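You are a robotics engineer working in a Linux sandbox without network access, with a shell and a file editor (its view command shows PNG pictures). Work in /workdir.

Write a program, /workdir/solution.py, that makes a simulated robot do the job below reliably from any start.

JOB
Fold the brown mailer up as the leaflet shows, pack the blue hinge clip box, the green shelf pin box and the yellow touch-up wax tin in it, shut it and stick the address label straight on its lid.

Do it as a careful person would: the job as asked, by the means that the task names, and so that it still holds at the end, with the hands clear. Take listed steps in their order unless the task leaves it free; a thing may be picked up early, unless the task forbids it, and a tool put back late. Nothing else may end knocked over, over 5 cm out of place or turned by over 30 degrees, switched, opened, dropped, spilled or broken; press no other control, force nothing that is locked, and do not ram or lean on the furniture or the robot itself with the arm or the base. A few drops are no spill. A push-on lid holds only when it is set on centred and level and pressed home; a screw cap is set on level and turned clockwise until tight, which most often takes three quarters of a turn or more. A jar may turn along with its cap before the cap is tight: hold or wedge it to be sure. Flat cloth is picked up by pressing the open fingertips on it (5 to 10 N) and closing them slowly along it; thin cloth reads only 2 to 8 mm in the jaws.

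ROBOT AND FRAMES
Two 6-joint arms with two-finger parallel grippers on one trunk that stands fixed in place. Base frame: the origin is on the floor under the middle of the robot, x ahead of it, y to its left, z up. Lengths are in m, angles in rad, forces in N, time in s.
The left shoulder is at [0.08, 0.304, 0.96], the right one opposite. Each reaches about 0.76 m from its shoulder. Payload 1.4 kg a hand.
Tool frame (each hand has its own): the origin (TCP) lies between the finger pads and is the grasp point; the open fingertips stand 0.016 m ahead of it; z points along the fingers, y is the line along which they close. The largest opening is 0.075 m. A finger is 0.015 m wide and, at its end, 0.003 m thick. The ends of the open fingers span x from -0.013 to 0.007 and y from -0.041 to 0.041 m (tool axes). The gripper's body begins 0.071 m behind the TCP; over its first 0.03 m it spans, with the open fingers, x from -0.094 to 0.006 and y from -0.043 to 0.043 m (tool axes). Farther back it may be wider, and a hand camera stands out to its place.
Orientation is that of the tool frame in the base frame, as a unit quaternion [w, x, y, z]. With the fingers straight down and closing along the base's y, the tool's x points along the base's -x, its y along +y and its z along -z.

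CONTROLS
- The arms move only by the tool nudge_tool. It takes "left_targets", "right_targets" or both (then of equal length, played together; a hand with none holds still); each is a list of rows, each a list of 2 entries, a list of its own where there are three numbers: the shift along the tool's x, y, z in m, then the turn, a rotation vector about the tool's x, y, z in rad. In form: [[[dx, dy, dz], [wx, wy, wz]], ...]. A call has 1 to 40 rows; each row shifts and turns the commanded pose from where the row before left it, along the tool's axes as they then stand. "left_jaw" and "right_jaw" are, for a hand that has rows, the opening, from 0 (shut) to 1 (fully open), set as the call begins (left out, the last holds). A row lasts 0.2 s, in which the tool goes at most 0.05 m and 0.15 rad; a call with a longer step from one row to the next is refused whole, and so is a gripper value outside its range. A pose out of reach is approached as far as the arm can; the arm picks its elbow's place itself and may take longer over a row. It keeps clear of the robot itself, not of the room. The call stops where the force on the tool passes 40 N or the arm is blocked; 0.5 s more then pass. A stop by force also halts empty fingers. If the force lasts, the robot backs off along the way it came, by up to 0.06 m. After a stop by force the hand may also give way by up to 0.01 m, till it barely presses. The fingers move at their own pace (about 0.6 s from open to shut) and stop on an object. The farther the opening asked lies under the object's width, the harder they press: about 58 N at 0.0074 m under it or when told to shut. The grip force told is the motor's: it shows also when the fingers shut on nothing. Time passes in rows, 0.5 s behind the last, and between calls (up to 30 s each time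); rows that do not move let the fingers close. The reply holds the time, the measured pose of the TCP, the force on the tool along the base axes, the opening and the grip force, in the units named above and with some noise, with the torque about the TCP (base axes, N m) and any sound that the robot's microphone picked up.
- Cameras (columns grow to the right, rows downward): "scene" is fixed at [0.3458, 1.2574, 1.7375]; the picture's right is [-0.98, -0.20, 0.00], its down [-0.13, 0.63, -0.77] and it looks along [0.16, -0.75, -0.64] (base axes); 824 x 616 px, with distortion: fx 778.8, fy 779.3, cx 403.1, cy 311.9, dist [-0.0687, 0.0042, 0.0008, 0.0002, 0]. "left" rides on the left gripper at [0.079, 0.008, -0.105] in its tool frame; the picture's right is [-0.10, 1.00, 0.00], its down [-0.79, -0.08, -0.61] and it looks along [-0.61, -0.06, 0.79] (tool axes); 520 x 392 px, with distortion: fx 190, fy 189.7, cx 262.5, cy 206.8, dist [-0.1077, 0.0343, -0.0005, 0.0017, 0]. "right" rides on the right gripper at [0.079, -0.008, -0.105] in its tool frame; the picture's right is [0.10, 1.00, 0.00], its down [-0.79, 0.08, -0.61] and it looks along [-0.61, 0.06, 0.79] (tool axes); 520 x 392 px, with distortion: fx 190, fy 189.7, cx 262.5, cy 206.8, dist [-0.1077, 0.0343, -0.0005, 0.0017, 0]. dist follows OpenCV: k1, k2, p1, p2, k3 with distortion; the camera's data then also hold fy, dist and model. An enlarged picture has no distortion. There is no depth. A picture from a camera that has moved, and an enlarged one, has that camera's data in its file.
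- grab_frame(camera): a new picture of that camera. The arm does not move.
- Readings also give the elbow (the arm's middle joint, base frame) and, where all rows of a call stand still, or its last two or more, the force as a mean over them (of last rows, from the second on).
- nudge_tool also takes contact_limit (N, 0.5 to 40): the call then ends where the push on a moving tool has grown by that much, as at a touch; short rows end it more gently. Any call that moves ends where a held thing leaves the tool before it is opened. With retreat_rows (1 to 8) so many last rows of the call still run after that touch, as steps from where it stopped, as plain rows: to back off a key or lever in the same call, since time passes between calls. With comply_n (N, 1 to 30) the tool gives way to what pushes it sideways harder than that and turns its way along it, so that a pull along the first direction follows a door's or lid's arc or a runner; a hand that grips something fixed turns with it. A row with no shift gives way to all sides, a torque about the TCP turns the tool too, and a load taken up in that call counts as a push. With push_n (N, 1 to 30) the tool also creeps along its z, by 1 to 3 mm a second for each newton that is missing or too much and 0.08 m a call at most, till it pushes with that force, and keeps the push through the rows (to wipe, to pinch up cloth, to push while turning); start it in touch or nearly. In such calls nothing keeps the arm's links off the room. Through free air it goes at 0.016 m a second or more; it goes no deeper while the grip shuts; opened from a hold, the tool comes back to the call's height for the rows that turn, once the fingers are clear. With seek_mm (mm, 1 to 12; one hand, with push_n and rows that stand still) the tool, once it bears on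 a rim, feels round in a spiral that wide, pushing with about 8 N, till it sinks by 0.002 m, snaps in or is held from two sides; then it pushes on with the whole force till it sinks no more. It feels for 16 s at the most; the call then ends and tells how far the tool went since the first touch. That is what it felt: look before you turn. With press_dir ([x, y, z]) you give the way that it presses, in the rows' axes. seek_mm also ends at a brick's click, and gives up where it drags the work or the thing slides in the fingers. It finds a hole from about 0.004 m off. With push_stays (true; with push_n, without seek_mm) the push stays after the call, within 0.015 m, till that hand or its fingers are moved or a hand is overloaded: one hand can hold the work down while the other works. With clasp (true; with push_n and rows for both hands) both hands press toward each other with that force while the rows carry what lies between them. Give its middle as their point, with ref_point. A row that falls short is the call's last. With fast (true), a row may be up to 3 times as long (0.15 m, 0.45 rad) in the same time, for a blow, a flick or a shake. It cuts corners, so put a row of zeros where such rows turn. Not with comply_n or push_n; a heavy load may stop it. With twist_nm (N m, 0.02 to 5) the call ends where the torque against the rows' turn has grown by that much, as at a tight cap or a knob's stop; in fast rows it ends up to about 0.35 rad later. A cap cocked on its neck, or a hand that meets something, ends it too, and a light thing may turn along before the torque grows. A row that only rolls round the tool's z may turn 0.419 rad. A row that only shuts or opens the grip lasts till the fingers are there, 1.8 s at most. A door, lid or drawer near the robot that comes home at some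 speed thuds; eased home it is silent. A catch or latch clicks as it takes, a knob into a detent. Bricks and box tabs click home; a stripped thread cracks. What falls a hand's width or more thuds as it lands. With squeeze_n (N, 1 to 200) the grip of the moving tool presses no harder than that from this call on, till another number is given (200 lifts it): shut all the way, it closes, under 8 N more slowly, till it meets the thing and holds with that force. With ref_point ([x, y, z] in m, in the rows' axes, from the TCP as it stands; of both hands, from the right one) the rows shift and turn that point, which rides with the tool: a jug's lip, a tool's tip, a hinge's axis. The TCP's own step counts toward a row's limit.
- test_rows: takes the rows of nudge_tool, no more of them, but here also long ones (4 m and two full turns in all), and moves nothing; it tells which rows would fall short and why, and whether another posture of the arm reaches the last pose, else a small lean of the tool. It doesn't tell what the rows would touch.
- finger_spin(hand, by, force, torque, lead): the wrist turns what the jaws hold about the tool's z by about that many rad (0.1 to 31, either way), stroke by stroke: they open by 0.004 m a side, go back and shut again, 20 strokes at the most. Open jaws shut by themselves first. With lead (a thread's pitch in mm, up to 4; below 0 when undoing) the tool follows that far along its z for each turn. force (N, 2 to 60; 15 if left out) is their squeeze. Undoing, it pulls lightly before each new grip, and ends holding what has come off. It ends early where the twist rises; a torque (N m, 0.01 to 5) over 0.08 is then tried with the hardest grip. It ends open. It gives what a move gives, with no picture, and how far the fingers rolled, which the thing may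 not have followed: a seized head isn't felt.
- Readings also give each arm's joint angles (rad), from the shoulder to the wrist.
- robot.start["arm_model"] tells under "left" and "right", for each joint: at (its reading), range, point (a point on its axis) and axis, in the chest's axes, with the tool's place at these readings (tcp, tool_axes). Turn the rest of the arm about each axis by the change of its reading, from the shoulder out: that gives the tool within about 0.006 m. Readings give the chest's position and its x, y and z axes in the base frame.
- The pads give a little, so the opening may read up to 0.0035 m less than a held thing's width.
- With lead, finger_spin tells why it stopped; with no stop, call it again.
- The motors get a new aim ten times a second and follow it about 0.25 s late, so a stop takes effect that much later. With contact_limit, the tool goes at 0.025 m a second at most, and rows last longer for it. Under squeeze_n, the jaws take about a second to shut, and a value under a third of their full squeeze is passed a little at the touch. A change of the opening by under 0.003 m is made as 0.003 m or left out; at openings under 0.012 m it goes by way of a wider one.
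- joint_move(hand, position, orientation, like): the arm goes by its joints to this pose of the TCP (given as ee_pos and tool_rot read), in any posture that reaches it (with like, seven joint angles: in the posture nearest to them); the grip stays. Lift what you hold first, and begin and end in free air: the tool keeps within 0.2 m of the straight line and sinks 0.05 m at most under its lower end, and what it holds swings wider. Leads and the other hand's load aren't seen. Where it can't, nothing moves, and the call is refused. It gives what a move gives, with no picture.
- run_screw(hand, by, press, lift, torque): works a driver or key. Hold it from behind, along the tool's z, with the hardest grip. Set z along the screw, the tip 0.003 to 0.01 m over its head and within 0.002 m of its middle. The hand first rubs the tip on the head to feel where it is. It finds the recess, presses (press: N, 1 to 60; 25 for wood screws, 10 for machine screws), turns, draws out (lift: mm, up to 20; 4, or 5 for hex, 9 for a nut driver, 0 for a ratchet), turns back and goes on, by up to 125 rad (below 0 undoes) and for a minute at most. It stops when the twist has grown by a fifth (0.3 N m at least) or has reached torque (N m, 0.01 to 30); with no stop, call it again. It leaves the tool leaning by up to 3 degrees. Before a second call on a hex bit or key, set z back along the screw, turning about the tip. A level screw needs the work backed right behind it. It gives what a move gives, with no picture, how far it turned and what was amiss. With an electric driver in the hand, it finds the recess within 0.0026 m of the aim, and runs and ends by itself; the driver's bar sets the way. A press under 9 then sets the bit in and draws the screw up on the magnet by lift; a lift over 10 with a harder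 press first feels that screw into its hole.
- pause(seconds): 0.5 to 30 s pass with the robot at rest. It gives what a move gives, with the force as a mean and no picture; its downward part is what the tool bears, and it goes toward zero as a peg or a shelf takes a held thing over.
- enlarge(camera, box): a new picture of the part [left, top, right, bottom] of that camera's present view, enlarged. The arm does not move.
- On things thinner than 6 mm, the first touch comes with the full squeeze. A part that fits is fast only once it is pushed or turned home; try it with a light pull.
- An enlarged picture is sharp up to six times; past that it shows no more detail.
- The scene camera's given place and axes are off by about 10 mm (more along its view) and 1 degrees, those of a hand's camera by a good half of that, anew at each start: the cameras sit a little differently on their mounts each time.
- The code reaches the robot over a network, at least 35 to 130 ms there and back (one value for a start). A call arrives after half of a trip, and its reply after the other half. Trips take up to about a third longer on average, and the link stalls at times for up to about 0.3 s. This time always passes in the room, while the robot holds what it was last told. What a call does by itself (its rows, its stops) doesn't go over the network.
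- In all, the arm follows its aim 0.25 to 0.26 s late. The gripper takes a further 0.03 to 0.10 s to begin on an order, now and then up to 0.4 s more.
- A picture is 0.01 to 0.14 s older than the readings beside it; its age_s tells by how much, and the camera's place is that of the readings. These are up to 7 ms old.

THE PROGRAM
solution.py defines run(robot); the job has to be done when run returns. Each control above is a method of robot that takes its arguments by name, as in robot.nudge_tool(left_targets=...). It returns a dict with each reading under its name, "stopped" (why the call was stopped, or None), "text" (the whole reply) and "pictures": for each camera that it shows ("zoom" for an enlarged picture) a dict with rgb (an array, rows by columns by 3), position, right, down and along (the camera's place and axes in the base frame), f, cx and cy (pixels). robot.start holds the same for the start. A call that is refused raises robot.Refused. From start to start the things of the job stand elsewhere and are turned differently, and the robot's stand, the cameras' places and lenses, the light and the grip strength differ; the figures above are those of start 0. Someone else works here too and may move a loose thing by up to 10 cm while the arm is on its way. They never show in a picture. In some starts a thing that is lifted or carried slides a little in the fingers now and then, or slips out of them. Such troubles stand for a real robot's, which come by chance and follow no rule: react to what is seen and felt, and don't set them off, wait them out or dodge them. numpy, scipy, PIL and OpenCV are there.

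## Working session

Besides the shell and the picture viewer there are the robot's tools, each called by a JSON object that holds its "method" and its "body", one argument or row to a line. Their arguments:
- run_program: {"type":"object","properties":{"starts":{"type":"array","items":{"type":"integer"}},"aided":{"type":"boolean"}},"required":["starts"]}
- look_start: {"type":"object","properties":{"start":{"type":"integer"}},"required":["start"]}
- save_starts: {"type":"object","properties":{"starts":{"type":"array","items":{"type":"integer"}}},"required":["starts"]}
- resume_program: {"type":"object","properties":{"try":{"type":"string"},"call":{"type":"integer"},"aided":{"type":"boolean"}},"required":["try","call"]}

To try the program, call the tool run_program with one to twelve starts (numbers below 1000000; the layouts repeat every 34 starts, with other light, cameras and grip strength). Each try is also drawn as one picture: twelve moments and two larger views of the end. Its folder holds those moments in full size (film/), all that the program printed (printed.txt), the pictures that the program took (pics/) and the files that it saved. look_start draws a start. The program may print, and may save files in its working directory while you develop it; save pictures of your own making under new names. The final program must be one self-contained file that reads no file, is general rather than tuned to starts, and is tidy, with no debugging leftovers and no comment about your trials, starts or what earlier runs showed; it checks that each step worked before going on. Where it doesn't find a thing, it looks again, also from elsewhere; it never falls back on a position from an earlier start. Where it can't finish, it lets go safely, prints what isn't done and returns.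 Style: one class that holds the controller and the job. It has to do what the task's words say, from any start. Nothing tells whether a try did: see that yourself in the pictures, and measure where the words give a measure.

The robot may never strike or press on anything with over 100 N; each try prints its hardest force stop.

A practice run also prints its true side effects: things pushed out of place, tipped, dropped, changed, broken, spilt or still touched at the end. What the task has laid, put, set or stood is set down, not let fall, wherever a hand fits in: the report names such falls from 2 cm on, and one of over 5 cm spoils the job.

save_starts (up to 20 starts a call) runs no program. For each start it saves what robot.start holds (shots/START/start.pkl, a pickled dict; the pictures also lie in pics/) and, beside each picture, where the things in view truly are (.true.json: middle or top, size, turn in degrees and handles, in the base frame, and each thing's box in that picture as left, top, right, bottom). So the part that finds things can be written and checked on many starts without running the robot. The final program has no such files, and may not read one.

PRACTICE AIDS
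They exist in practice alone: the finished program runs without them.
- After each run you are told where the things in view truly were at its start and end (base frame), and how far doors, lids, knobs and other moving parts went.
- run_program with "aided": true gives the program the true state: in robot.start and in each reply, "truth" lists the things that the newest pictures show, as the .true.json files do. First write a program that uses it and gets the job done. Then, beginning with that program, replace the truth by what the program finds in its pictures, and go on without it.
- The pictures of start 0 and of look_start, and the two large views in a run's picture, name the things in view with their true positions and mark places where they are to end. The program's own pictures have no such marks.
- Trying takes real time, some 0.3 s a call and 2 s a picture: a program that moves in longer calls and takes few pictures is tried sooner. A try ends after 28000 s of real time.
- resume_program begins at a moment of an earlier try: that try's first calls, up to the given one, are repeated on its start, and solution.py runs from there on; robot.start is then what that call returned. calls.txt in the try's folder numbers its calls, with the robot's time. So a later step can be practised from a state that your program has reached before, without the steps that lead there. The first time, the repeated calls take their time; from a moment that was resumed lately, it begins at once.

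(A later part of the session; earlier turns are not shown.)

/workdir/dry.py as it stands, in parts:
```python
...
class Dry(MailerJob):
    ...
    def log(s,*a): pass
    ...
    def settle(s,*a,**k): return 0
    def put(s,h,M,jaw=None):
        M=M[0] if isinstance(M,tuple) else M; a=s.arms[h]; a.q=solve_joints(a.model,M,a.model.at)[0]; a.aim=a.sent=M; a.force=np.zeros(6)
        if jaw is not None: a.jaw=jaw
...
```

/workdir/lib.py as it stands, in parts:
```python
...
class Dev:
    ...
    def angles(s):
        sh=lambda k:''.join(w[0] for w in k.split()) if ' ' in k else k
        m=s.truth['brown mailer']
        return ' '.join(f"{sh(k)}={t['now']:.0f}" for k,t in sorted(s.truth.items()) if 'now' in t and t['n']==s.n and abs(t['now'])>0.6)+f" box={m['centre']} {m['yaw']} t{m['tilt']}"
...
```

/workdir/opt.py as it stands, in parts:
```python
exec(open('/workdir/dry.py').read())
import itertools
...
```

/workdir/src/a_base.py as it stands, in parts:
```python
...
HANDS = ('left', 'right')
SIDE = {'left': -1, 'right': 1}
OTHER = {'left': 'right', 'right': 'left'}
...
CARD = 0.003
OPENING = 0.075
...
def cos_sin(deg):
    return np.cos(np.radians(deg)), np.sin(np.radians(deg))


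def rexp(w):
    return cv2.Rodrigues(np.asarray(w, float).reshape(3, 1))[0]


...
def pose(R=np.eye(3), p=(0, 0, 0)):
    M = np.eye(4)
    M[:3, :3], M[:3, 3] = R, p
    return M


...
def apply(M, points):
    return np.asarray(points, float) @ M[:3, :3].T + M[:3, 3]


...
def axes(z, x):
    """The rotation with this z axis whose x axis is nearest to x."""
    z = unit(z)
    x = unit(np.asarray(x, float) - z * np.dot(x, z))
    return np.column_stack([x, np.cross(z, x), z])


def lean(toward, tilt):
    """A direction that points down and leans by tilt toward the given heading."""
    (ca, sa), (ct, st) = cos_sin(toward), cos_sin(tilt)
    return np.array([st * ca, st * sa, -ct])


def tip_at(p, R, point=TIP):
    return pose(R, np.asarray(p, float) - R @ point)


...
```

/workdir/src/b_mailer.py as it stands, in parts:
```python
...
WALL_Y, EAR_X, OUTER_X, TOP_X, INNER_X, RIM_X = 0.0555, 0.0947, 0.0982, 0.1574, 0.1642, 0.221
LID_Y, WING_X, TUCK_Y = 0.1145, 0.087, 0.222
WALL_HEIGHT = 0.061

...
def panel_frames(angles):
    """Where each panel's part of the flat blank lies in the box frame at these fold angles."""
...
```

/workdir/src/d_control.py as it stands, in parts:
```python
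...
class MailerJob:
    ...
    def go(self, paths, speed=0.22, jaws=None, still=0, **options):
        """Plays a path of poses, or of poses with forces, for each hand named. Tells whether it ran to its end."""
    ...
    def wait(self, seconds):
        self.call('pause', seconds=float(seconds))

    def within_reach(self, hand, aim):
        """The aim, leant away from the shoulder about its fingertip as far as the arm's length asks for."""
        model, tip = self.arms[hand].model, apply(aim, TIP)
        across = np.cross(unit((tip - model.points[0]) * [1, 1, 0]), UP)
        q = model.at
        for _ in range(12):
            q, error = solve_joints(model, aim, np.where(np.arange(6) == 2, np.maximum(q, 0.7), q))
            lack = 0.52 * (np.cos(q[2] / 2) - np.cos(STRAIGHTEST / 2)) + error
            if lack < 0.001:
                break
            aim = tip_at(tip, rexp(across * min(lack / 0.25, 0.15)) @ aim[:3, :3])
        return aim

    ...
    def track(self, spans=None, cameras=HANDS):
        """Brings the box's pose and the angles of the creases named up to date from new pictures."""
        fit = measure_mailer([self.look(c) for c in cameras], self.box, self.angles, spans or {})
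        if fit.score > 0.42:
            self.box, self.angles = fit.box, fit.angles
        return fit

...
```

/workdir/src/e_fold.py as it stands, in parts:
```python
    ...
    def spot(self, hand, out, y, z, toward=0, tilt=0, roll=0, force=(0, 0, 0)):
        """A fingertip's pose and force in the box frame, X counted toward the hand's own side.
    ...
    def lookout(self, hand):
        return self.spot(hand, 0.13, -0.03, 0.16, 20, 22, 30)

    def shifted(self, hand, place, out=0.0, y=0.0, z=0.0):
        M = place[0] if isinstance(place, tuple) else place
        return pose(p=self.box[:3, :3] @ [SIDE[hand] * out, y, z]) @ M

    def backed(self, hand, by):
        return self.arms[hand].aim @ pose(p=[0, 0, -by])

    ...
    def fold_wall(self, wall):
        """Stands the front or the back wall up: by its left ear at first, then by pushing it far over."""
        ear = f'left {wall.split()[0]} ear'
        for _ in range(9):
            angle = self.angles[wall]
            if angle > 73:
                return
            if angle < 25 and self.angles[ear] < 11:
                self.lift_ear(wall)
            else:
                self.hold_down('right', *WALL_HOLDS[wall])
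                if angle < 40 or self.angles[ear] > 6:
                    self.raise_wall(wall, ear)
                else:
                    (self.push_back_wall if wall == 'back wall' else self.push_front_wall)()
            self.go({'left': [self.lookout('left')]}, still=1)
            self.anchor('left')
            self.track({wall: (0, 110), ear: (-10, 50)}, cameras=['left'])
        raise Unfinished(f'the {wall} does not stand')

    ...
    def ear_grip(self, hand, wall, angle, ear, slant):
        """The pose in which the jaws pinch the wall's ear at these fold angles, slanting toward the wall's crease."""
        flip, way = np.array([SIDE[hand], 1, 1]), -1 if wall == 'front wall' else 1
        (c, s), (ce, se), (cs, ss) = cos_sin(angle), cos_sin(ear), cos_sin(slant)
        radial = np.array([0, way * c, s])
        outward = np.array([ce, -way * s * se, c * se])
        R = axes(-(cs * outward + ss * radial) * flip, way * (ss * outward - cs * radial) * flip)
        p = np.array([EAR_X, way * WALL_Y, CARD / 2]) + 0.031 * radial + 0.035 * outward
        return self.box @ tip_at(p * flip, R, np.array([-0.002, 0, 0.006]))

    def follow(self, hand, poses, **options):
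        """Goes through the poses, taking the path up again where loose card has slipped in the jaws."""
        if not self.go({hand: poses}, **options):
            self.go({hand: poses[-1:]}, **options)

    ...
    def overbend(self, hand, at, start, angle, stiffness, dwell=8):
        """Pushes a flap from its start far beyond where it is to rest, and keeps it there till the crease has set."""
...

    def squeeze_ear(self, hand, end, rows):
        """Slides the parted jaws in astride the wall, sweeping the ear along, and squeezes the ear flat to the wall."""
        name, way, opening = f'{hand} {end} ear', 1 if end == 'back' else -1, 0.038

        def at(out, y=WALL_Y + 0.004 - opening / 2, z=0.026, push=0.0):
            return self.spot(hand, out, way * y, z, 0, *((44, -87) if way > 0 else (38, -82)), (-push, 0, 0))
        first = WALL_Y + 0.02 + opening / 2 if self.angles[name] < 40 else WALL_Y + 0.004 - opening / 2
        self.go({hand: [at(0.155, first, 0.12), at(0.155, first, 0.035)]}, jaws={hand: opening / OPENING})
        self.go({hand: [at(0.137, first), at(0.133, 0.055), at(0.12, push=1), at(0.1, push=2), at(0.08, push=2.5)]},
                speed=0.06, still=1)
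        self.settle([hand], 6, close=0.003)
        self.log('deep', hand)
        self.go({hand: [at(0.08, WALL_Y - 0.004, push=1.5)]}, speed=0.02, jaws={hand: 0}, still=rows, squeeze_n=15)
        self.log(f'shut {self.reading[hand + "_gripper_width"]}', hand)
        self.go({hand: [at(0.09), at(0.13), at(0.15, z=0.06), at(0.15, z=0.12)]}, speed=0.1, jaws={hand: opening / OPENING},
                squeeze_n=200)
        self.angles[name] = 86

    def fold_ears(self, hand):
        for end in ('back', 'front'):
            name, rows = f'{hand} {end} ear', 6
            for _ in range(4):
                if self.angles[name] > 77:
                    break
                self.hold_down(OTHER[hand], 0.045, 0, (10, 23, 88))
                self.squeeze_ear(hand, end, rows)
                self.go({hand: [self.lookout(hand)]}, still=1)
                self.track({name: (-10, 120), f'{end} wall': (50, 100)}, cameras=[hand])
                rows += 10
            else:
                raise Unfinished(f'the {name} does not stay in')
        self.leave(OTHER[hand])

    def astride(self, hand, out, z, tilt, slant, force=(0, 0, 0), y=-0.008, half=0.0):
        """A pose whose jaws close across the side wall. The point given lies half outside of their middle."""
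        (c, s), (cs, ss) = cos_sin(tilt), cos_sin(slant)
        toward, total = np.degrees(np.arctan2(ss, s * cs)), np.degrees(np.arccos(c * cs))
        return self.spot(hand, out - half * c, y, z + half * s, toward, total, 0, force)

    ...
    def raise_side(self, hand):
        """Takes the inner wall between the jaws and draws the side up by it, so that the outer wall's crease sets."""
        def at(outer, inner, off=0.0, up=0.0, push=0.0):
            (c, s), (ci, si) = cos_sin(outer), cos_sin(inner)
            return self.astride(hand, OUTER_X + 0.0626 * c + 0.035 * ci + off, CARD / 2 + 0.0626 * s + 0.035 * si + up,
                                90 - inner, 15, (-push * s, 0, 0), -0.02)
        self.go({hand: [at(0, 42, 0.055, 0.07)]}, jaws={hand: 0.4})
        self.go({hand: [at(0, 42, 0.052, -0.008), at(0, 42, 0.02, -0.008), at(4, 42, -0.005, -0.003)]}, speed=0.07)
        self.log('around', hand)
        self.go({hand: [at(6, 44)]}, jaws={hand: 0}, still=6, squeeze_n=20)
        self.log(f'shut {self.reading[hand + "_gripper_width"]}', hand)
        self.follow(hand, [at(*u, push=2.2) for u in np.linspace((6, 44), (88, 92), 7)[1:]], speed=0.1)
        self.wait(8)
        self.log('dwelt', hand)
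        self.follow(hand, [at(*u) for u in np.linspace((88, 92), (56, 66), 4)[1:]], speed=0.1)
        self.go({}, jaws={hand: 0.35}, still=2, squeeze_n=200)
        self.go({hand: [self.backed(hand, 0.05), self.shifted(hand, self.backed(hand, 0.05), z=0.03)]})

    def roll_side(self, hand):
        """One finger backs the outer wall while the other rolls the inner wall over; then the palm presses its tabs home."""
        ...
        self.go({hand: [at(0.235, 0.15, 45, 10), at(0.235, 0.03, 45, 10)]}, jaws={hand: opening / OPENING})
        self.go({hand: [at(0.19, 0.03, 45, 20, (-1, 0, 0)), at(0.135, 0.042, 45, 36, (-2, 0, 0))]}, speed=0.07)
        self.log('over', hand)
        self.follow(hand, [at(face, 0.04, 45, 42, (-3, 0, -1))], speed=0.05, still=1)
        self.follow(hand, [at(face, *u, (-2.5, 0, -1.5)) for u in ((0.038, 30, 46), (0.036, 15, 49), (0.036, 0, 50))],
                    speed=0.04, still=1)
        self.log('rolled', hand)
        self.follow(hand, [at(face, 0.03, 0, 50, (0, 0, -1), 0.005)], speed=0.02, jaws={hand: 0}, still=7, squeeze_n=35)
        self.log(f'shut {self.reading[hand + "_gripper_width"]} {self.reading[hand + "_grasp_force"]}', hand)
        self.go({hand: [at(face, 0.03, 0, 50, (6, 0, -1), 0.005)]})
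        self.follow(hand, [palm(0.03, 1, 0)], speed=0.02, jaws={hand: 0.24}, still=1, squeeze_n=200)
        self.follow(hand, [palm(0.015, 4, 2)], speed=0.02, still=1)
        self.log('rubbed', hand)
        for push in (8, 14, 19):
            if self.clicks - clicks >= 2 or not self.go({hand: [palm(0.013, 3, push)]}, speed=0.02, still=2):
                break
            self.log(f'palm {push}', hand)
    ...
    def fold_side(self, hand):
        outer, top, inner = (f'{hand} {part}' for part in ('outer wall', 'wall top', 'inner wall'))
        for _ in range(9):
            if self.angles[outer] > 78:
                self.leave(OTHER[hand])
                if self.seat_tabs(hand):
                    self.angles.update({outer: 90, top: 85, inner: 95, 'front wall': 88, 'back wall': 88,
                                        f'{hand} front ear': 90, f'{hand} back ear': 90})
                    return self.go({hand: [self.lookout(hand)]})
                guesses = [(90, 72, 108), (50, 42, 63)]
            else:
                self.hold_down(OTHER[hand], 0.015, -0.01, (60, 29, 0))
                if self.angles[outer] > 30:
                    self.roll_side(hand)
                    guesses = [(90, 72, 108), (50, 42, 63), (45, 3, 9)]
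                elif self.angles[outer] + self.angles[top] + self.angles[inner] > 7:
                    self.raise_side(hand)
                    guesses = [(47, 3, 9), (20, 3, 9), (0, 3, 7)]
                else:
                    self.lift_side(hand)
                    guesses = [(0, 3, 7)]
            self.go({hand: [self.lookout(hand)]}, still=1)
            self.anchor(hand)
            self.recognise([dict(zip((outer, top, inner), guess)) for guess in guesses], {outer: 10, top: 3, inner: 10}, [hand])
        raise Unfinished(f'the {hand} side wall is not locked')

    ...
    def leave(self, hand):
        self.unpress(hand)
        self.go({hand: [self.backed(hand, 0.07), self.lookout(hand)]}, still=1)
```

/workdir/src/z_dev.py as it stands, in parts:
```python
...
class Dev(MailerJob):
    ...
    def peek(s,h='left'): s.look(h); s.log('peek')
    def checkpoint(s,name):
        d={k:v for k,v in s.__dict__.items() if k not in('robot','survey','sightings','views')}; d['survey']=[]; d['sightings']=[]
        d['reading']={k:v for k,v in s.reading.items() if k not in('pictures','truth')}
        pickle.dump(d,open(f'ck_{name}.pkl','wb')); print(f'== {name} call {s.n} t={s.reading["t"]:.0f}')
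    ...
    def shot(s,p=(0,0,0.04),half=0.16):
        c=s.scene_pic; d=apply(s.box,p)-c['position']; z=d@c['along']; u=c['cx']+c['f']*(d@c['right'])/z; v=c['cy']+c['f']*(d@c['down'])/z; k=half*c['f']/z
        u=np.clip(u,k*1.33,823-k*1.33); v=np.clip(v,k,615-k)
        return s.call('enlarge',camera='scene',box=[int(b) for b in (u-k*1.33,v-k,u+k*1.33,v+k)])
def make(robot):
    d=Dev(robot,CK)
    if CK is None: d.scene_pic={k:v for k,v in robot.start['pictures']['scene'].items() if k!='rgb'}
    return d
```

```bash
cd /workdir
python3 - <<'E'
p='src/e_fold.py'; s=open(p).read()
a=s.index("    def squeeze_ear"); b=s.index("    def fold_ears")
s=s[:a]+'''    def squeeze_flap(self, hand, place, rows, sweep=True):
        """Slides the parted jaws in astride a panel, sweeping its flap along, and squeezes the flap flat to the panel.

        place(past, across, push) is the fingertips' pose so far past the crease and so far to the side it folds to.
        """
        opening = 0.038
        inside = opening / 2 - 0.004
        first = -0.02 - opening / 2 if sweep else inside
        self.go({hand: [self.shifted(hand, place(-0.06, first, 0), z=z) for z in (0.06, 0.009)]}, jaws={hand: opening / OPENING})
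        self.go({hand: [place(*u) for u in ((-0.042, first, 0), (-0.038, 0, 0), (-0.025, inside, 1), (-0.005, inside, 2),
                                            (0.015, inside, 2.5))]}, speed=0.06, still=1)
        self.settle([hand], 6, close=0.003)
        self.log('deep', hand)
        self.go({hand: [place(0.015, 0.004, 1.5)]}, speed=0.02, jaws={hand: 0}, still=rows, squeeze_n=15)
        self.log(f'shut {self.reading[hand + "_gripper_width"]}', hand)
        out = [place(past, inside, 0) for past in (0.005, -0.035, -0.055)]
        self.go({hand: out[:2] + [self.shifted(hand, out[2], z=z) for z in (0.034, 0.07)]}, speed=0.1,
                jaws={hand: opening / OPENING}, squeeze_n=200)

    def squeeze_ear(self, hand, end, rows):
        name, way = f'{hand} {end} ear', 1 if end == 'back' else -1

        def place(past, across, push):
            return self.spot(hand, EAR_X - past, way * (WALL_Y - across), 0.026, 0, *((44, -87) if way > 0 else (38, -82)),
                             (-push, 0, 0))
        self.squeeze_flap(hand, place, rows, self.angles[name] < 40)
        self.angles[name] = 86

'''+s[b:]
open(p,'w').write(s)
open('src/f_shut.py','w').write('''
    # ------------------------------------------------------------ shutting

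    def lid_y(self, z):
        """Where the raised lid stands at this height."""
        M = panel_frames(self.angles)['lid']
        root = apply(M, [0, LID_Y, CARD / 2])
        return root[1] + (z - root[2]) * M[1, 1] / M[2, 1]

    def pinch(self, hand, above, grip, jaw=0.45, squeeze=20):
        self.go({hand: above}, jaws={hand: jaw})
        self.go({hand: [grip]}, speed=0.1)
        self.go({}, jaws={hand: 0}, still=6, squeeze_n=squeeze)

    def let_go(self, hand, away, jaw=0.45):
        self.go({}, jaws={hand: jaw}, still=2, squeeze_n=200)
        self.go({hand: away}, still=1)

    def beside_lid(self, hand, out, z, across=0.0, push=0.0):
        return self.spot(hand, out, self.lid_y(z) - across, z, 0, 50, -87, (-push, 0, 0))

    def fold_wing(self, hand, rows):
        self.squeeze_flap(hand, lambda past, across, push: self.beside_lid(hand, WING_X - past, 0.118, across, push), rows,
                          self.angles[f'{hand} wing'] < 40)
        self.angles[f'{hand} wing'] = 88

    def fold_tuck(self, hand, rows):
        def place(past, across, push):
            return self.spot(hand, 0.04, self.lid_y(0.168) - across, 0.168 - past, 0, 20, 90, (0, 0, -push))
        self.squeeze_flap(hand, place, rows, self.angles['tuck flap'] < 40)
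        self.angles['tuck flap'] = 88

    def hold_front(self, hand):
        def at(z):
            return self.spot(hand, 0.045, -WALL_Y - 0.001, z, 0, 12, 90)
        self.pinch(hand, [at(0.12), at(0.08)], at(0.036))
''')
E
cat > t1.py <<'E'
exec(open('/workdir/dry.py').read())
A={'front wall':89,'back wall':89,**{f'{h} {e}':a for h in HANDS for e,a in(('front ear',90),('back ear',90),('outer wall',90),('wall top',81),('inner wall',99))}}
for b in((0.387,0.1,-80),(0.40,0.0,-90)):
  D=Dry(*b,A,thr=0.005,quiet=True); print(b); d=D
  for h in HANDS: D.put(h,D.lookout(h),0); D.reading={h+'_gripper_width':0,h+'_grasp_force':0,**D.reading}
  d.pinch('right',[d.beside_lid('right',0.17,0.17),d.beside_lid('right',0.16,0.1)],d.beside_lid('right',0.068,0.095))
  d.go({'left':[d.spot('left',0.13,0,0.26,0,20,60)]})
  print('tuck'); d.fold_tuck('left',6); d.go({'left':[d.spot('left',0.17,0.03,0.24,0,30,0)]}); print('wing'); d.fold_wing('left',6)
  d.let_go('right',[d.beside_lid('right',0.17,0.12)]); print('hold'); d.go({'left':[d.spot('left',0.15,-0.05,0.17,0,20,0)]}); d.hold_front('left'); print('wing'); d.fold_wing('right',6)
E
python3 t1.py
```

```text
(0.387, 0.1, -80)
 2 rows5 r[68 57 95] rpal-rw:-1
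 3 rows7 r[68 57 95] rtip-lid:-1 rtip-rw:-1 rfin-lid:-1 rfin-rw:-1 rpal-rw:-1
 4 rows4 l[-130 0 260] rtip-lid:-1 rtip-rw:-1 rfin-lid:-1 rfin-rw:-1 rpal-rw:-1
tuck
 5 rows11 l[-40 97 237] rtip-lid:-1 rtip-rw:-1 rfin-lid:-1 rfin-rw:-1 rpal-rw:-1 llim3:1 lIK:-75
 6 rows14 l[-40 43 153] ltip-lid:3 ltip-tf:-1 lfin-lid:3 lfin-tf:-1 rtip-lid:-1 rtip-rw:-1 rfin-lid:-1 rfin-rw:-1 rpal-rw:-1 lpal-tf:2
 7 rows9 l[-40 54 153] ltip-lid:-1 ltip-tf:-1 lfin-lid:-1 lfin-tf:-1 lpal-tf:2 rtip-lid:-1 rtip-rw:-1 rfin-lid:-1 rfin-rw:-1 rpal-rw:-1
 8 rows8 l[-40 43 293] ltip-lid:3 ltip-tf:2 lfin-tf:2 rtip-lid:-1 rtip-rw:-1 rfin-lid:-1 rfin-rw:-1 rpal-rw:-1 llim3:1
 9 rows12 l[-170 30 240] llim3:1 rtip-lid:-1 rtip-rw:-1 rfin-lid:-1 rfin-rw:-1 rpal-rw:-1
wing
10 rows14 l[-147 97 127] rtip-lid:-1 rtip-rw:-1 rfin-lid:-1 rfin-rw:-1 rpal-rw:-1
11 rows13 l[-72 43 118] ltip-lid:2 ltip-lw:-1 lfin-lid:1 lfin-lw:-1 rtip-lid:-1 rtip-rw:-1 rfin-lid:-1 rfin-rw:-1 rpal-rw:-1
12 rows9 l[-72 54 118] ltip-lid:-1 ltip-lw:-1 lfin-lid:-1 lfin-lw:-1 rtip-lid:-1 rtip-rw:-1 rfin-lid:-1 rfin-rw:-1 rpal-rw:-1
13 rows7 l[-142 43 188] ltip-lid:2 ltip-lw:1 lfin-lid:2 lfin-lw:1 rtip-lid:-1 rtip-rw:-1 rfin-lid:-1 rfin-rw:-1 rpal-rw:-1
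14 rows3 r[68 57 95] rpal-rw:-1
hold
19 rows7 l[-45 -56 36] ltip-fw:-1 lfin-fw:-1
wing
20 rows4 r[147 97 127] ltip-fw:-1 lfin-fw:-1
21 rows13 r[72 43 118] ltip-fw:-1 lfin-fw:-1 rtip-lid:2 rtip-rw:-1 rfin-lid:1 rfin-rw:-1
22 rows9 r[72 54 118] ltip-fw:-1 lfin-fw:-1 rtip-lid:-1 rtip-rw:-1 rfin-lid:-1 rfin-rw:-1
23 rows7 r[142 43 188] ltip-fw:-1 lfin-fw:-1 rtip-lid:2 rtip-rw:1 rfin-lid:2 rfin-rw:1
(0.4, 0.0, -90)
 2 rows5 r[68 57 95] rpal-rw:-1
 3 rows7 r[68 57 95] rtip-lid:-1 rtip-rw:-1 rfin-lid:-1 rfin-rw:-1 rpal-rw:-1
 4 rows4 l[-130 0 260] rtip-lid:-1 rtip-rw:-1 rfin-lid:-1 rfin-rw:-1 rpal-rw:-1
tuck
 5 rows8 l[-40 97 237] rtip-lid:-1 rtip-rw:-1 rfin-lid:-1 rfin-rw:-1 rpal-rw:-1 llim3:0 lIK:-40
 6 rows14 l[-40 43 153] ltip-lid:3 ltip-tf:-1 lfin-lid:3 lfin-tf:-1 rtip-lid:-1 rtip-rw:-1 rfin-lid:-1 rfin-rw:-1 rpal-rw:-1 lpal-tf:2
 7 rows9 l[-40 54 153] ltip-lid:-1 ltip-tf:-1 lfin-lid:-1 lfin-tf:-1 lpal-tf:2 rtip-lid:-1 rtip-rw:-1 rfin-lid:-1 rfin-rw:-1 rpal-rw:-1
 8 rows9 l[-40 43 293] ltip-lid:3 ltip-tf:2 lfin-tf:2 rtip-lid:-1 rtip-rw:-1 rfin-lid:-1 rfin-rw:-1 rpal-rw:-1 llim3:1 lIK:-77
 9 rows20 l[-170 30 240] lIK:-82 llim3:0 rtip-lid:-1 rtip-rw:-1 rfin-lid:-1 rfin-rw:-1 rpal-rw:-1
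wing
10 rows14 l[-147 97 127] rtip-lid:-1 rtip-rw:-1 rfin-lid:-1 rfin-rw:-1 rpal-rw:-1
11 rows13 l[-72 43 118] ltip-lid:2 ltip-lw:-1 lfin-lid:1 lfin-lw:-1 rtip-lid:-1 rtip-rw:-1 rfin-lid:-1 rfin-rw:-1 rpal-rw:-1
12 rows9 l[-72 54 118] ltip-lid:-1 ltip-lw:-1 lfin-lid:-1 lfin-lw:-1 rtip-lid:-1 rtip-rw:-1 rfin-lid:-1 rfin-rw:-1 rpal-rw:-1
13 rows7 l[-142 43 188] ltip-lid:2 ltip-lw:1 lfin-lid:2 lfin-lw:1 rtip-lid:-1 rtip-rw:-1 rfin-lid:-1 rfin-rw:-1 rpal-rw:-1
14 rows3 r[68 57 95] rpal-rw:-1
hold
19 rows7 l[-45 -56 36] ltip-fw:-1 lfin-fw:-1
wing
20 rows4 r[147 97 127] ltip-fw:-1 lfin-fw:-1
21 rows13 r[72 43 118] ltip-fw:-1 lfin-fw:-1 rtip-lid:2 rtip-rw:-1 rfin-lid:1 rfin-rw:-1
22 rows9 r[72 54 118] ltip-fw:-1 lfin-fw:-1 rtip-lid:-1 rtip-rw:-1 rfin-lid:-1 rfin-rw:-1
23 rows7 r[142 43 188] ltip-fw:-1 lfin-fw:-1 rtip-lid:2 rtip-rw:1 rfin-lid:2 rfin-rw:1
```

```bash
cd /workdir && python3 - <<'E'
p='src/e_fold.py'; s=open(p).read()
s=s.replace("        return pose(p=self.box[:3, :3] @ [SIDE[hand] * out, y, z]) @ M\n","        return self.within_reach(hand, pose(p=self.box[:3, :3] @ [SIDE[hand] * out, y, z]) @ M)\n")
open(p,'w').write(s)
p='src/d_control.py'; s=open(p).read()
s=s.replace("np.maximum(q, 0.7), q))\n","np.maximum(q, 0.7), q), 0.05)\n")
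open(p,'w').write(s)
p='src/f_shut.py'; s=open(p).read()
s=s.replace("across=0.0, push=0.0):","across=0.0, push=0.0, tilt=50):").replace("z, 0, 50, -87,","z, 0, tilt, -87,").replace("0.168 - past, 0, 20, 90,","0.168 - past, 0, 30, 90,").replace("self.spot(hand, 0.04, self.lid_y(0.168)","self.spot(hand, 0.03, self.lid_y(0.168)")
open(p,'w').write(s)
E
sed -i "s/d.pinch('right'.*/d.pinch('right',[d.beside_lid('right',0.17,0.17),d.beside_lid('right',0.16,0.1,tilt=66)],d.beside_lid('right',0.074,0.095,tilt=66))/; s/0.13,0,0.26,0,20,60/0.13,0,0.26,20,35,60/; s/0.17,0.03,0.24,0,30,0/0.17,0.03,0.24,0,40,0/" t1.py
python3 t1.py | sed 's/ [lr]\(tip\|fin\)-\(lid\|rw\|lw\|tf\|fw\):-\?[0-9]*//g' | awk 'NF!=5'
```

```text
(0.387, 0.1, -80)
 2 rows5 r[74 57 95] rpal-rw:2
 3 rows7 r[74 57 95] rpal-rw:2
 4 rows5 l[-130 -0 260] rpal-rw:2
tuck
 5 rows7 l[-30 97 237] rpal-rw:2
 6 rows14 l[-30 43 153] rpal-rw:2 lpal-tf:-1
 7 rows9 l[-30 54 153] lpal-tf:-1 rpal-rw:2
 8 rows8 l[-30 43 293] rpal-rw:2
 9 rows12 l[-170 30 240] rpal-rw:2
wing
10 rows14 l[-147 97 127] rpal-rw:2
11 rows13 l[-72 43 118] rpal-rw:2
12 rows9 l[-72 54 118] rpal-rw:2
13 rows7 l[-142 43 188] rpal-rw:2
14 rows3 r[74 57 95] rpal-rw:2
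hold
wing
(0.4, 0.0, -90)
 2 rows5 r[74 57 95] rpal-rw:2
 3 rows7 r[74 57 95] rpal-rw:2
 4 rows5 l[-130 -0 260] rpal-rw:2
tuck
 5 rows7 l[-30 97 237] rpal-rw:2
 6 rows14 l[-30 43 153] rpal-rw:2 lpal-tf:-1
 7 rows9 l[-30 54 153] lpal-tf:-1 rpal-rw:2
 8 rows8 l[-30 43 293] rpal-rw:2
 9 rows14 l[-170 30 240] rpal-rw:2
wing
10 rows14 l[-147 97 127] rpal-rw:2
11 rows13 l[-72 43 118] rpal-rw:2
12 rows9 l[-72 54 118] rpal-rw:2
13 rows7 l[-142 43 188] rpal-rw:2
14 rows3 r[74 57 95] rpal-rw:2
hold
wing
```

```bash
cd /workdir && cat > e2.py <<'E'
def run(robot):
    d=make(robot); h='right'
    print(d.roll_side(h)); d.go({h:[d.lookout(h)]},still=1); d.leave('left')
    d.angles.update({'front wall':89,'back wall':89,**{f'{h} {e}':a for h in HANDS for e,a in(('front ear',90),('back ear',90),('outer wall',90),('wall top',81),('inner wall',99))}})
    d.track(); d.checkpoint('sides')
    d.pinch('right',[d.beside_lid('right',0.17,0.17),d.beside_lid('right',0.16,0.1,tilt=66)],d.beside_lid('right',0.074,0.095,tilt=66),squeeze=40)
    d.log('pinched','right'); d.shot((0,0,0.1),0.2)
    d.go({'left':[d.spot('left',0.13,0,0.26,20,35,60)]})
    d.fold_tuck('left',2); d.go({'left':[d.spot('left',0.17,0.0,0.24,20,40,0)]},still=1); d.peek('left'); d.shot((0,0,0.1),0.2)
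    d.fold_wing('left',6); d.go({'left':[d.spot('left',0.15,-0.05,0.17,0,20,0)]},still=1); d.peek('left');  d.shot((0,0,0.1),0.2)
    d.let_go('right',[d.beside_lid('right',0.17,0.12)]); d.hold_front('left'); d.fold_wing('right',6)
    d.let_go('left',[d.backed('left',0.06),d.lookout('left')]); d.go({'right':[d.lookout('right')]},still=1); d.peek('right'); d.peek('left'); d.shot((0,0,0.1),0.2)
    d.checkpoint('flaps')
E
./mk e2.py 63 raised
```

```text
resume 063_start32 call 306
```

{"method": "resume_program", "body": {
  "try": "063_start32",
  "call": 306,
  "aided": true
}}

```text
start 32: the program ran to its end; ended at 684 s after 60 calls; force stops 0; side effects: none; picture: runs/065_start32/film.png
truly, at the start (base frame, m): brown mailer middle [0.418, -0.009, 0.741], turned -96.0 degrees; blue hinge clip box middle [0.505, 0.387, 0.749], turned 174.0 degrees; brown mailer inside top [0.422, -0.01, 0.743], turned -96.0 degrees; green shelf pin box middle [0.487, 0.286, 0.748], turned 15.0 degrees; yellow touch-up wax tin middle [0.572, 0.26, 0.748], turned -102.0 degrees; address label middle [0.525, -0.321, 0.815], turned -111.0 degrees; brown mailer left front ear middle [0.347, 0.118, 0.741], turned to -0.0 degrees (shut 90.0, open 0.0); brown mailer left inner wall middle [0.438, 0.183, 0.741], turned to 0.0 degrees (shut 90.0, open 0.0); brown mailer left wall top middle [0.434, 0.151, 0.741], turned to 0.0 degrees (shut 90.0, open 0.0); brown mailer right inner wall middle [0.399, -0.202, 0.741], turned to 0.0 degrees (shut 90.0, open 0.0); brown mailer left outer wall middle [0.431, 0.118, 0.741], turned to -0.0 degrees (shut 90.0, open 0.0); label feeder middle [0.565, -0.336, 0.777], turned -111.0 degrees; brown mailer right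 wall top middle [0.403, -0.17, 0.741], turned to 0.0 degrees (shut 90.0, open 0.0); brown mailer right front ear middle [0.323, -0.12, 0.741], turned to -0.0 degrees (shut 90.0, open 0.0); brown mailer front wall middle [0.334, -0.001, 0.741], turned to 0.0 degrees (shut 90.0, open 0.0); brown mailer left back ear middle [0.513, 0.101, 0.741], turned to 0.0 degrees (shut 90.0, open 0.0)
truly, at the end (base frame, m): brown mailer middle [0.374, 0.104, 0.741], turned -81.0 degrees; blue hinge clip box middle [0.505, 0.387, 0.749], turned 174.0 degrees; brown mailer inside top [0.378, 0.104, 0.743], turned -81.0 degrees; green shelf pin box middle [0.448, 0.25, 0.748], turned -6.0 degrees; yellow touch-up wax tin middle [0.572, 0.26, 0.748], turned -102.0 degrees; address label middle [0.525, -0.32, 0.815], turned -111.0 degrees; brown mailer right lid wing middle [0.442, 0.005, 0.855], turned to 3.4 degrees (shut 90.0, open 0.0); brown mailer left lid wing middle [0.409, 0.219, 0.855], turned to 1.3 degrees (shut 90.0, open 0.0); brown mailer right wall top middle [0.389, 0.01, 0.801], turned to 80.6 degrees (shut 90.0, open 0.0); brown mailer left wall top middle [0.359, 0.198, 0.801], turned to 80.6 degrees (shut 90.0, open 0.0); brown mailer right outer wall middle [0.389, 0.007, 0.771], turned to 89.6 degrees (shut 90.0, open 0.0); brown mailer tuck flap middle [0.424, 0.112, 0.934], turned to -1.4 degrees (shut 90.0, open 0.0); brown mailer right inner wall middle [0.388, 0.014, 0.773], turned to 98.6 degrees (shut 90.0, open 0.0); brown mailer left outer wall middle [0.358, 0.201, 0.771], turned to 89.6 degrees (shut 90.0, open 0.0); brown mailer left inner wall middle [0.36, 0.194, 0.773], turned to 98.6 degrees (shut 90.0, open 0.0); brown mailer lid middle [0.426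, 0.112, 0.854], turned to 0.8 degrees (shut 90.0, open 0.0)
truly, parts that move: brown mailer left front ear turns from 90 (shut) to 0 (open) degrees: -0 at the start, -0 to 89.5 on the way, 89.5 at the end; brown mailer left inner wall turns from 90 (shut) to 0 (open) degrees: 0 at the start, 0 to 98.6 on the way, 98.6 at the end; brown mailer left wall top turns from 90 (shut) to 0 (open) degrees: 0 at the start, 0 to 80.7 on the way, 80.6 at the end; brown mailer right inner wall turns from 90 (shut) to 0 (open) degrees: 0 at the start, 0 to 110.9 on the way, 98.6 at the end; brown mailer left outer wall turns from 90 (shut) to 0 (open) degrees: -0 at the start, -0 to 89.6 on the way, 89.6 at the end; brown mailer right wall top turns from 90 (shut) to 0 (open) degrees: 0 at the start, 0 to 80.7 on the way, 80.6 at the end; brown mailer right front ear turns from 90 (shut) to 0 (open) degrees: -0 at the start, -0 to 94 on the way, 89.5 at the end; brown mailer front wall turns from 90 (shut) to 0 (open) degrees: 0 at the start, 0 to 91.3 on the way, 91.1 at the end
308 over r tip[114 5 62] err[-4 -2 3] F[-3 2 -2] riw=24 row=90 rwt=7 dbox[-2 -0 0]
310 rolled r tip[76 26 38] err[-0 0 2] F[-2 -0 -1] rfe=94 riw=62 rwt=69 dbox[-3 -0 1]
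311 shut 0.0085 35.2 r tip[96 28 34] err[1 2 4] F[-0 1 -2] rbe=90 rfe=90 riw=111 dbox[-3 -0 1]
   !! 314 heard: click, click
314 rubbed r tip[97 26 20] err[-2 -0 5] F[7 1 -6] riw=100 rwt=81 dbox[-2 1 1]
True
323 track 0.73 n626  | bw=89 lid=-1 dbox[-3 0 1]
== sides call 323 t=605
326 pinched r tip[73 56 94] err[-1 -1 -1] F[1 -2 -1] lid=5 dbox[-2 2 2]
333 deep l tip[-33 45 148] err[-3 2 -5] F[1 -5 -5] bw=91 fw=89 lid=9 rw=6 tf=8 dbox[-2 -10 9]
334 shut 0.0155 l tip[-33 56 148] err[-3 2 -5] F[0 -1 0] lid=5 rw=3 tf=2 dbox[-6 -8 6]
337 peek  rw=1 dbox[-7 -4 4]
343 deep l tip[-70 40 120] err[2 -3 2] F[2 -3 -2] lw=5 rw=9 dbox[9 -14 11]
344 shut 0.0 l tip[-69 54 120] err[3 0 2] F[1 0 -0] lw=2 lid=3 rw=1 dbox[0 -4 4]
347 peek   dbox[-7 -7 4]
358 deep r tip[77 53 121] err[5 10 3] F[-8 -6 -2] fw=91 lid=6 rw=14 dbox[-19 -17 -1]
359 shut 0.0 r tip[69 54 119] err[-3 1 1] F[-1 0 -0] lid=2 rw=4 tf=-1 dbox[-16 -13 -0]
364 peek   dbox[-9 -12 -1]
365 peek   dbox[-9 -12 -1]
== flaps call 366 t=683
```

```bash
cd /workdir
cat > src/f_shut.py <<'E'

    # ------------------------------------------------------------ shutting

    def pinch(self, hand, above, grip, jaw=0.45, squeeze=20):
        self.go({hand: above}, jaws={hand: jaw})
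        self.go({hand: [grip]}, speed=0.08)
        self.go({}, jaws={hand: 0}, still=6, squeeze_n=squeeze)

    def let_go(self, hand, away, jaw=0.45):
        self.go({hand: [self.arms[hand].aim]})
        self.go({}, jaws={hand: jaw}, still=2, squeeze_n=200)
        self.go({hand: away}, still=1)

    def hold_side(self, hand):
        """Takes the locked side wall between the jaws and presses the box down by it."""
        def at(z, y=-0.025, force=(0, 0, 0)):
            return self.astride(hand, 0.095, z, 0, 35, force, y)
        self.pinch(hand, [at(0.13, -0.05), at(0.08)], at(0.036), squeeze=40)
        self.go({hand: [at(0.036, force=(0, 0, -13))]})

    def on_lid(self, along, ahead, lid=None):
        """The Y and Z of the point so far along the lid from its crease and so far ahead of it."""
        (cw, sw), lid = cos_sin(self.angles['back wall']), self.angles['lid'] if lid is None else lid
        c, s = cos_sin(self.angles['back wall'] + lid)
        return WALL_Y + WALL_SPAN * cw + along * c - ahead * s, CARD / 2 + WALL_SPAN * sw + along * s + ahead * c

    def fold_wing(self, hand, dwell):
        """Turns the lid's wing forward between the jaws, then pushes it on with the outer finger till it is nearly flat."""
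        name, half = f'{hand} wing', 0.014

        def held(angle, r=0.024):
            c, s = cos_sin(angle)
            return self.spot(hand, WING_X + r * c, *self.on_lid(0.06, r * s), angle, 52, 90 - angle)

        def pushed(angle, push=0.0, off=0.0):
            c, s = cos_sin(angle)
            return self.spot(hand, WING_X + 0.034 * c + (0.002 + off) * s - half,
                             *self.on_lid(0.06, 0.034 * s - (0.003 + off) * c), 90, 52, 0, (-push * s, -push * c, 0))
        start = self.angles[name]
        if start < 60:
            self.pinch(hand, [self.shifted(hand, held(start, 0.075), z=z) for z in (0.06, 0.015)], held(start), 0.5)
            self.log('pinched', hand)
            self.follow(hand, [held(angle) for angle in np.linspace(start, 92, 7)[1:]])
            self.log('turned', hand)
        else:
            self.go({hand: [self.shifted(hand, pushed(start, 0, 0.008), 0, y, z) for y, z in ((-0.06, 0.04), (-0.04, 0), (0, 0))]},
                    jaws={hand: 2 * half / OPENING})
        self.follow(hand, [pushed(92, 1)], speed=0.03, jaws={hand: 2 * half / OPENING}, still=2, squeeze_n=200)
        self.overbend(hand, pushed, 92, 162, 0.035, dwell)
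        self.go({hand: [pushed(85), self.shifted(hand, pushed(85), 0, -0.05, 0.01)]}, speed=0.1)
        self.angles[name] = 88

    def across_lid(self, hand, y, z, pitch, force=(0, 0, 0), back=0.0):
        """A pose whose jaws close across the lid's far edge. The point given lies so far back of their middle."""
        s, (c, sn) = SIDE[hand], cos_sin(pitch)
        R = rexp([np.radians(pitch), 0, 0]) @ axes(lean(180, 30) * [s, 1, 1], [s, 0, 0])
        M = self.box @ tip_at([s * 0.025, y - back * c, z - back * sn], R)
        return self.within_reach(hand, M), self.box[:3, :3] @ force

    def fold_tuck(self, hand):
        """Turns the tuck flap forward between the jaws and keeps it there till its crease has set."""
        def held(angle, r=0.026, push=0.0):
            c, s = cos_sin(angle)
            return self.across_lid(hand, *self.on_lid(LID_SPAN + r * c, r * s), max(angle, 8), (0, push, 0))
        start = self.angles['tuck flap']
        self.pinch(hand, [held(start, 0.075)], held(start), 0.5)
        self.log('pinched', hand)
        self.follow(hand, [held(angle, push=angle / 80) for angle in np.linspace(start, 100, 7)[1:]])
        self.log('turned', hand)
        self.wait(8)
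        self.follow(hand, [held(80), held(60)])
        self.let_go(hand, [held(60, 0.075)], 0.35)
        self.angles['tuck flap'] = 56

    def close_lid(self, hand):
        """Carries the lid down with the tuck flap bent far in between the parted jaws, then presses the lid home."""
        opening = 0.038

        def wedged(lid, depth, pitch, push=0.0):
            c, s = cos_sin(lid)
            return self.across_lid(hand, *self.on_lid(LID_SPAN - depth, 0.034, lid), pitch, (0, push * s, -push * c), -opening / 2)

        def pressed(lid, pitch, push, half):
            c, s = cos_sin(lid)
            return self.across_lid(hand, *self.on_lid(0.068, -0.002, lid), pitch, (0, -push * c, -push * s), half)
        lid = self.angles['lid']
        self.go({hand: [wedged(lid, -0.06, 12)]}, jaws={hand: opening / OPENING})
        self.go({hand: [wedged(lid, -0.03, 12), wedged(lid + 5, 0, 12, 2), wedged(lid + 12, 0.019, 12, 3.5)]}, speed=0.05, still=1)
        self.log('wedged', hand); self.shot((0,0,0.1),0.2)
        for lids in ((25, 38, 50), (59, 68)):
            self.go({hand: [wedged(lid, 0.021, 0.55 * lid, 3.5) for lid in lids]}, speed=0.05, still=1)
            self.settle([hand], 6, close=0.003)
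            self.log(f'lid {lids[-1]}', hand)
        self.shot((0,0,0.1),0.2)
        self.go({hand: [pressed(69, 20, 2, 0.022)]}, speed=0.04)
        self.go({hand: [pressed(71, 12, 2.5, 0.032)]}, speed=0.02, jaws={hand: 0.064 / OPENING}, still=1)
        self.log('in', hand)
        self.go({hand: [pressed(80, 10, 5, 0.032), pressed(90, 8, 8, 0.032), pressed(90, 8, 14, 0.032)]}, speed=0.04, still=2)
        self.log('down', hand)
        self.wait(8)
        self.go({hand: [pressed(90, 8, 0, 0.032), self.shifted(hand, pressed(90, 8, 0, 0.032), z=0.09)]}, speed=0.1)
E
sed -i 's/^WALL_HEIGHT = 0.061/WALL_SPAN, LID_SPAN = LID_Y - WALL_Y, TUCK_Y - LID_Y/' src/b_mailer.py; grep -n WALL_HEIGHT src/*.py
cat > t1.py <<'E'
exec(open('/workdir/dry.py').read())
A={'front wall':89,'back wall':89,**{f'{h} {e}':a for h in HANDS for e,a in(('front ear',90),('back ear',90),('outer wall',90),('wall top',81),('inner wall',99))}}
for b in((0.387,0.1,-80),(0.40,0.0,-90)):
  D=Dry(*b,A,thr=0.005,quiet=True); print(b); d=D
  for h in HANDS: D.put(h,D.lookout(h),0); D.reading={h+'_gripper_width':0,h+'_grasp_force':0,**D.reading}
  d.hold_side('right'); print('lwing'); d.fold_wing('left',4); d.go({'left':[d.lookout('left')]})
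  d.let_go('right',[d.backed('right',0.06),d.lookout('right')])
  d.hold_side('left'); print('rwing'); d.fold_wing('right',4); d.go({'right':[d.lookout('right')]})
  for h in HANDS[::-1]:
    print('tuck',h); d.angles['tuck flap']=0; d.go({h:[d.spot(h,0.1,-0.03,0.24,45,35,50)]}); d.fold_tuck(h); d.let_go(OTHER[h],[d.backed(OTHER[h],0.06),d.spot(OTHER[h],0.25,-0.03,0.16,20,22,30)])
    print('close'); d.close_lid(h); d.go({h:[d.lookout(h)]}); d.hold_side(h)
E
python3 t1.py | sed 's/ [lr]\(tip\|fin\)-\(lid\|rw\|lw\|tf\|[lr][io]w\|[lr]wt\|[lr]fe\):-\?[0-9]*//g' | awk 'NF!=5'
```

```text
(0.387, 0.1, -80)
 2 rows3 r[95 -25 36] rfin-fw:4
 3 rows7 r[95 -25 36] rfin-fw:4
 4 rows4 r[95 -25 36] rfin-fw:4
lwing
 5 rows11 l[-162 58 135] rfin-fw:4
 6 rows4 l[-111 58 120] rfin-fw:4
 7 rows7 l[-111 58 120] rfin-fw:4
 8 rows12 l[-86 34 121] rfin-fw:4
 9 rows5 l[-74 23 121] rfin-fw:4
10 rows4 l[-60 26 121] rfin-fw:4
11 rows4 l[-49 33 121] rfin-fw:4
12 rows4 l[-41 44 121] rfin-fw:4
13 rows2 l[-59 26 121] rfin-fw:4
14 rows4 l[-78 -26 131] rfin-fw:4
15 rows7 l[-130 -30 160] rfin-fw:4
16 rows4 r[95 -25 36] rfin-fw:4
17 rows3 r[95 -25 36] rfin-fw:4
18 rows9 r[130 -30 160] rtip-fw:4
20 rows3 l[-95 -25 36] lfin-fw:4 lpal-lw:4
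21 rows7 l[-95 -25 36] lfin-fw:4 lpal-lw:4
22 rows4 l[-95 -25 36] lfin-fw:4 lpal-lw:4 lBODYcam:-35
rwing
23 rows11 r[162 58 135] lfin-fw:4 lpal-lw:4
24 rows4 r[111 58 120] lfin-fw:4 lpal-lw:4
25 rows7 r[111 58 120] lfin-fw:4 lpal-lw:4
26 rows12 r[86 34 121] lfin-fw:4 lpal-lw:4
27 rows5 r[74 23 121] lfin-fw:4 lpal-lw:4
28 rows4 r[60 26 121] lfin-fw:4 lpal-lw:4
29 rows4 r[49 33 121] lfin-fw:4 lpal-lw:4
30 rows4 r[41 44 121] lfin-fw:4 lpal-lw:4
31 rows2 r[59 26 121] lfin-fw:4 lpal-lw:4
32 rows4 r[78 -26 131] lfin-fw:4 lpal-lw:4
33 rows7 r[130 -30 160] lfin-fw:4 lpal-lw:4
tuck right
34 rows5 r[100 -30 240] lfin-fw:4 lpal-lw:4
35 rows6 r[25 60 243] lfin-fw:4 lpal-lw:4
36 rows4 r[25 59 194] lfin-fw:4 lpal-lw:4
37 rows7 r[25 59 194] lfin-fw:4 lpal-lw:4
38 rows17 r[25 33 164] lfin-fw:4 lpal-lw:4 rBODYw3:-9 rIK:-65 rlim3:1
39 rows7 r[25 36 181] lfin-fw:4 lpal-lw:4 rIK:-16 rlim3:1 rBODYw3:5
40 rows1 r[25 36 181] lfin-fw:4 lpal-lw:4
41 rows3 r[25 36 181] lfin-fw:4 lpal-lw:4
42 rows3 r[25 -6 207] lfin-fw:4 lpal-lw:4
43 rows4 l[-95 -25 36] lfin-fw:4 lpal-lw:4 lBODYcam:-25
44 rows3 l[-95 -25 36] lfin-fw:4 lpal-lw:4
45 rows9 l[-250 -30 160] ltip-fw:4 lBODYcam:-5
close
48 rows8 r[25 -14 100] rpal-tf:-1
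56 rows3 r[95 -25 36] rfin-fw:4 rpal-rw:4
57 rows7 r[95 -25 36] rfin-fw:4 rpal-rw:4
58 rows4 r[95 -25 36] rfin-fw:4 rpal-rw:4
tuck left
59 rows5 l[-100 -30 240] rfin-fw:4 rpal-rw:4
60 rows6 l[-25 60 243] rfin-fw:4 rpal-rw:4
61 rows4 l[-25 59 194] rfin-fw:4 rpal-rw:4
62 rows7 l[-25 59 194] rfin-fw:4 rpal-rw:4
63 rows21 l[-25 33 164] lBODYw3:-43 lBODYw4:-49 lBODYpalm:-47 rfin-fw:4 rpal-rw:4 lIK:-249 llim3:1 llim2:1
64 rows11 l[-25 36 181] lIK:-171 llim3:1 lBODYw3:-22 lBODYw4:-12 lBODYpalm:-4 rfin-fw:4 rpal-rw:4
65 rows1 l[-25 36 181] rfin-fw:4 rpal-rw:4
66 rows3 l[-25 36 181] rfin-fw:4 rpal-rw:4
67 rows3 l[-25 -6 207] rfin-fw:4 rpal-rw:4
68 rows4 r[95 -25 36] rfin-fw:4 rpal-rw:4
69 rows3 r[95 -25 36] rfin-fw:4 rpal-rw:4
70 rows9 r[250 -30 160] rtip-fw:4
close
73 rows8 l[-25 -14 100] lpal-tf:-1
81 rows3 l[-95 -25 36] lfin-fw:4 lpal-lw:4
82 rows7 l[-95 -25 36] lfin-fw:4 lpal-lw:4
83 rows4 l[-95 -25 36] lfin-fw:4 lpal-lw:4 lBODYcam:-35
(0.4, 0.0, -90)
 2 rows3 r[95 -25 36] rfin-fw:4
 3 rows7 r[95 -25 36] rfin-fw:4
 4 rows4 r[95 -25 36] rfin-fw:4 rBODYcam:-5
lwing
 5 rows11 l[-162 58 135] rfin-fw:4
 6 rows4 l[-111 58 120] rfin-fw:4
 7 rows7 l[-111 58 120] rfin-fw:4
 8 rows12 l[-86 34 121] rfin-fw:4
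 9 rows5 l[-74 23 121] rfin-fw:4
10 rows4 l[-60 26 121] rfin-fw:4
11 rows4 l[-49 33 121] rfin-fw:4
12 rows4 l[-41 44 121] rfin-fw:4
13 rows2 l[-59 26 121] rfin-fw:4
14 rows4 l[-78 -26 131] rfin-fw:4
15 rows7 l[-130 -30 160] rfin-fw:4
16 rows4 r[95 -25 36] rfin-fw:4 rBODYcam:4
17 rows3 r[95 -25 36] rfin-fw:4
18 rows9 r[130 -30 160] rtip-fw:4
20 rows3 l[-95 -25 36] lfin-fw:4 lpal-lw:4
21 rows7 l[-95 -25 36] lfin-fw:4 lpal-lw:4
22 rows4 l[-95 -25 36] lfin-fw:4 lpal-lw:4 lBODYcam:-5
rwing
23 rows11 r[162 58 135] lfin-fw:4 lpal-lw:4
24 rows4 r[111 58 120] lfin-fw:4 lpal-lw:4
25 rows7 r[111 58 120] lfin-fw:4 lpal-lw:4
26 rows12 r[86 34 121] lfin-fw:4 lpal-lw:4
27 rows5 r[74 23 121] lfin-fw:4 lpal-lw:4
28 rows4 r[60 26 121] lfin-fw:4 lpal-lw:4
29 rows4 r[49 33 121] lfin-fw:4 lpal-lw:4
30 rows4 r[41 44 121] lfin-fw:4 lpal-lw:4
31 rows2 r[59 26 121] lfin-fw:4 lpal-lw:4
32 rows4 r[78 -26 131] lfin-fw:4 lpal-lw:4
33 rows7 r[130 -30 160] lfin-fw:4 lpal-lw:4
tuck right
34 rows5 r[100 -30 240] lfin-fw:4 lpal-lw:4
35 rows6 r[25 60 243] lfin-fw:4 lpal-lw:4
36 rows4 r[25 59 194] lfin-fw:4 lpal-lw:4
37 rows7 r[25 59 194] lfin-fw:4 lpal-lw:4
38 rows19 r[25 33 164] lfin-fw:4 lpal-lw:4 rBODYw3:-39 rIK:-146 rlim3:1
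39 rows8 r[25 36 181] lfin-fw:4 lpal-lw:4 rIK:-73 rlim3:1 rBODYw3:-7
40 rows1 r[25 36 181] lfin-fw:4 lpal-lw:4
41 rows3 r[25 36 181] lfin-fw:4 lpal-lw:4
42 rows3 r[25 -6 207] lfin-fw:4 lpal-lw:4
43 rows4 l[-95 -25 36] lfin-fw:4 lpal-lw:4 lBODYcam:4
44 rows3 l[-95 -25 36] lfin-fw:4 lpal-lw:4
45 rows9 l[-250 -30 160] ltip-fw:4
close
48 rows8 r[25 -14 100] rpal-tf:-1
56 rows3 r[95 -25 36] rfin-fw:4 rpal-rw:4
57 rows7 r[95 -25 36] rfin-fw:4 rpal-rw:4
58 rows4 r[95 -25 36] rfin-fw:4 rpal-rw:4 rBODYcam:-5
tuck left
59 rows5 l[-100 -30 240] rfin-fw:4 rpal-rw:4
60 rows6 l[-25 60 243] rfin-fw:4 rpal-rw:4
61 rows4 l[-25 59 194] rfin-fw:4 rpal-rw:4
62 rows7 l[-25 59 194] rfin-fw:4 rpal-rw:4
63 rows19 l[-25 33 164] lBODYw3:-39 rfin-fw:4 rpal-rw:4 lIK:-146 llim3:1
64 rows8 l[-25 36 181] lIK:-73 llim3:1 lBODYw3:-7 rfin-fw:4 rpal-rw:4
65 rows1 l[-25 36 181] rfin-fw:4 rpal-rw:4
66 rows3 l[-25 36 181] rfin-fw:4 rpal-rw:4
67 rows3 l[-25 -6 207] rfin-fw:4 rpal-rw:4
68 rows4 r[95 -25 36] rfin-fw:4 rpal-rw:4 rBODYcam:4
69 rows3 r[95 -25 36] rfin-fw:4 rpal-rw:4
70 rows9 r[250 -30 160] rtip-fw:4
close
73 rows8 l[-25 -14 100] lpal-tf:-1
81 rows3 l[-95 -25 36] lfin-fw:4 lpal-lw:4
82 rows7 l[-95 -25 36] lfin-fw:4 lpal-lw:4
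83 rows4 l[-95 -25 36] lfin-fw:4 lpal-lw:4 lBODYcam:-5
```

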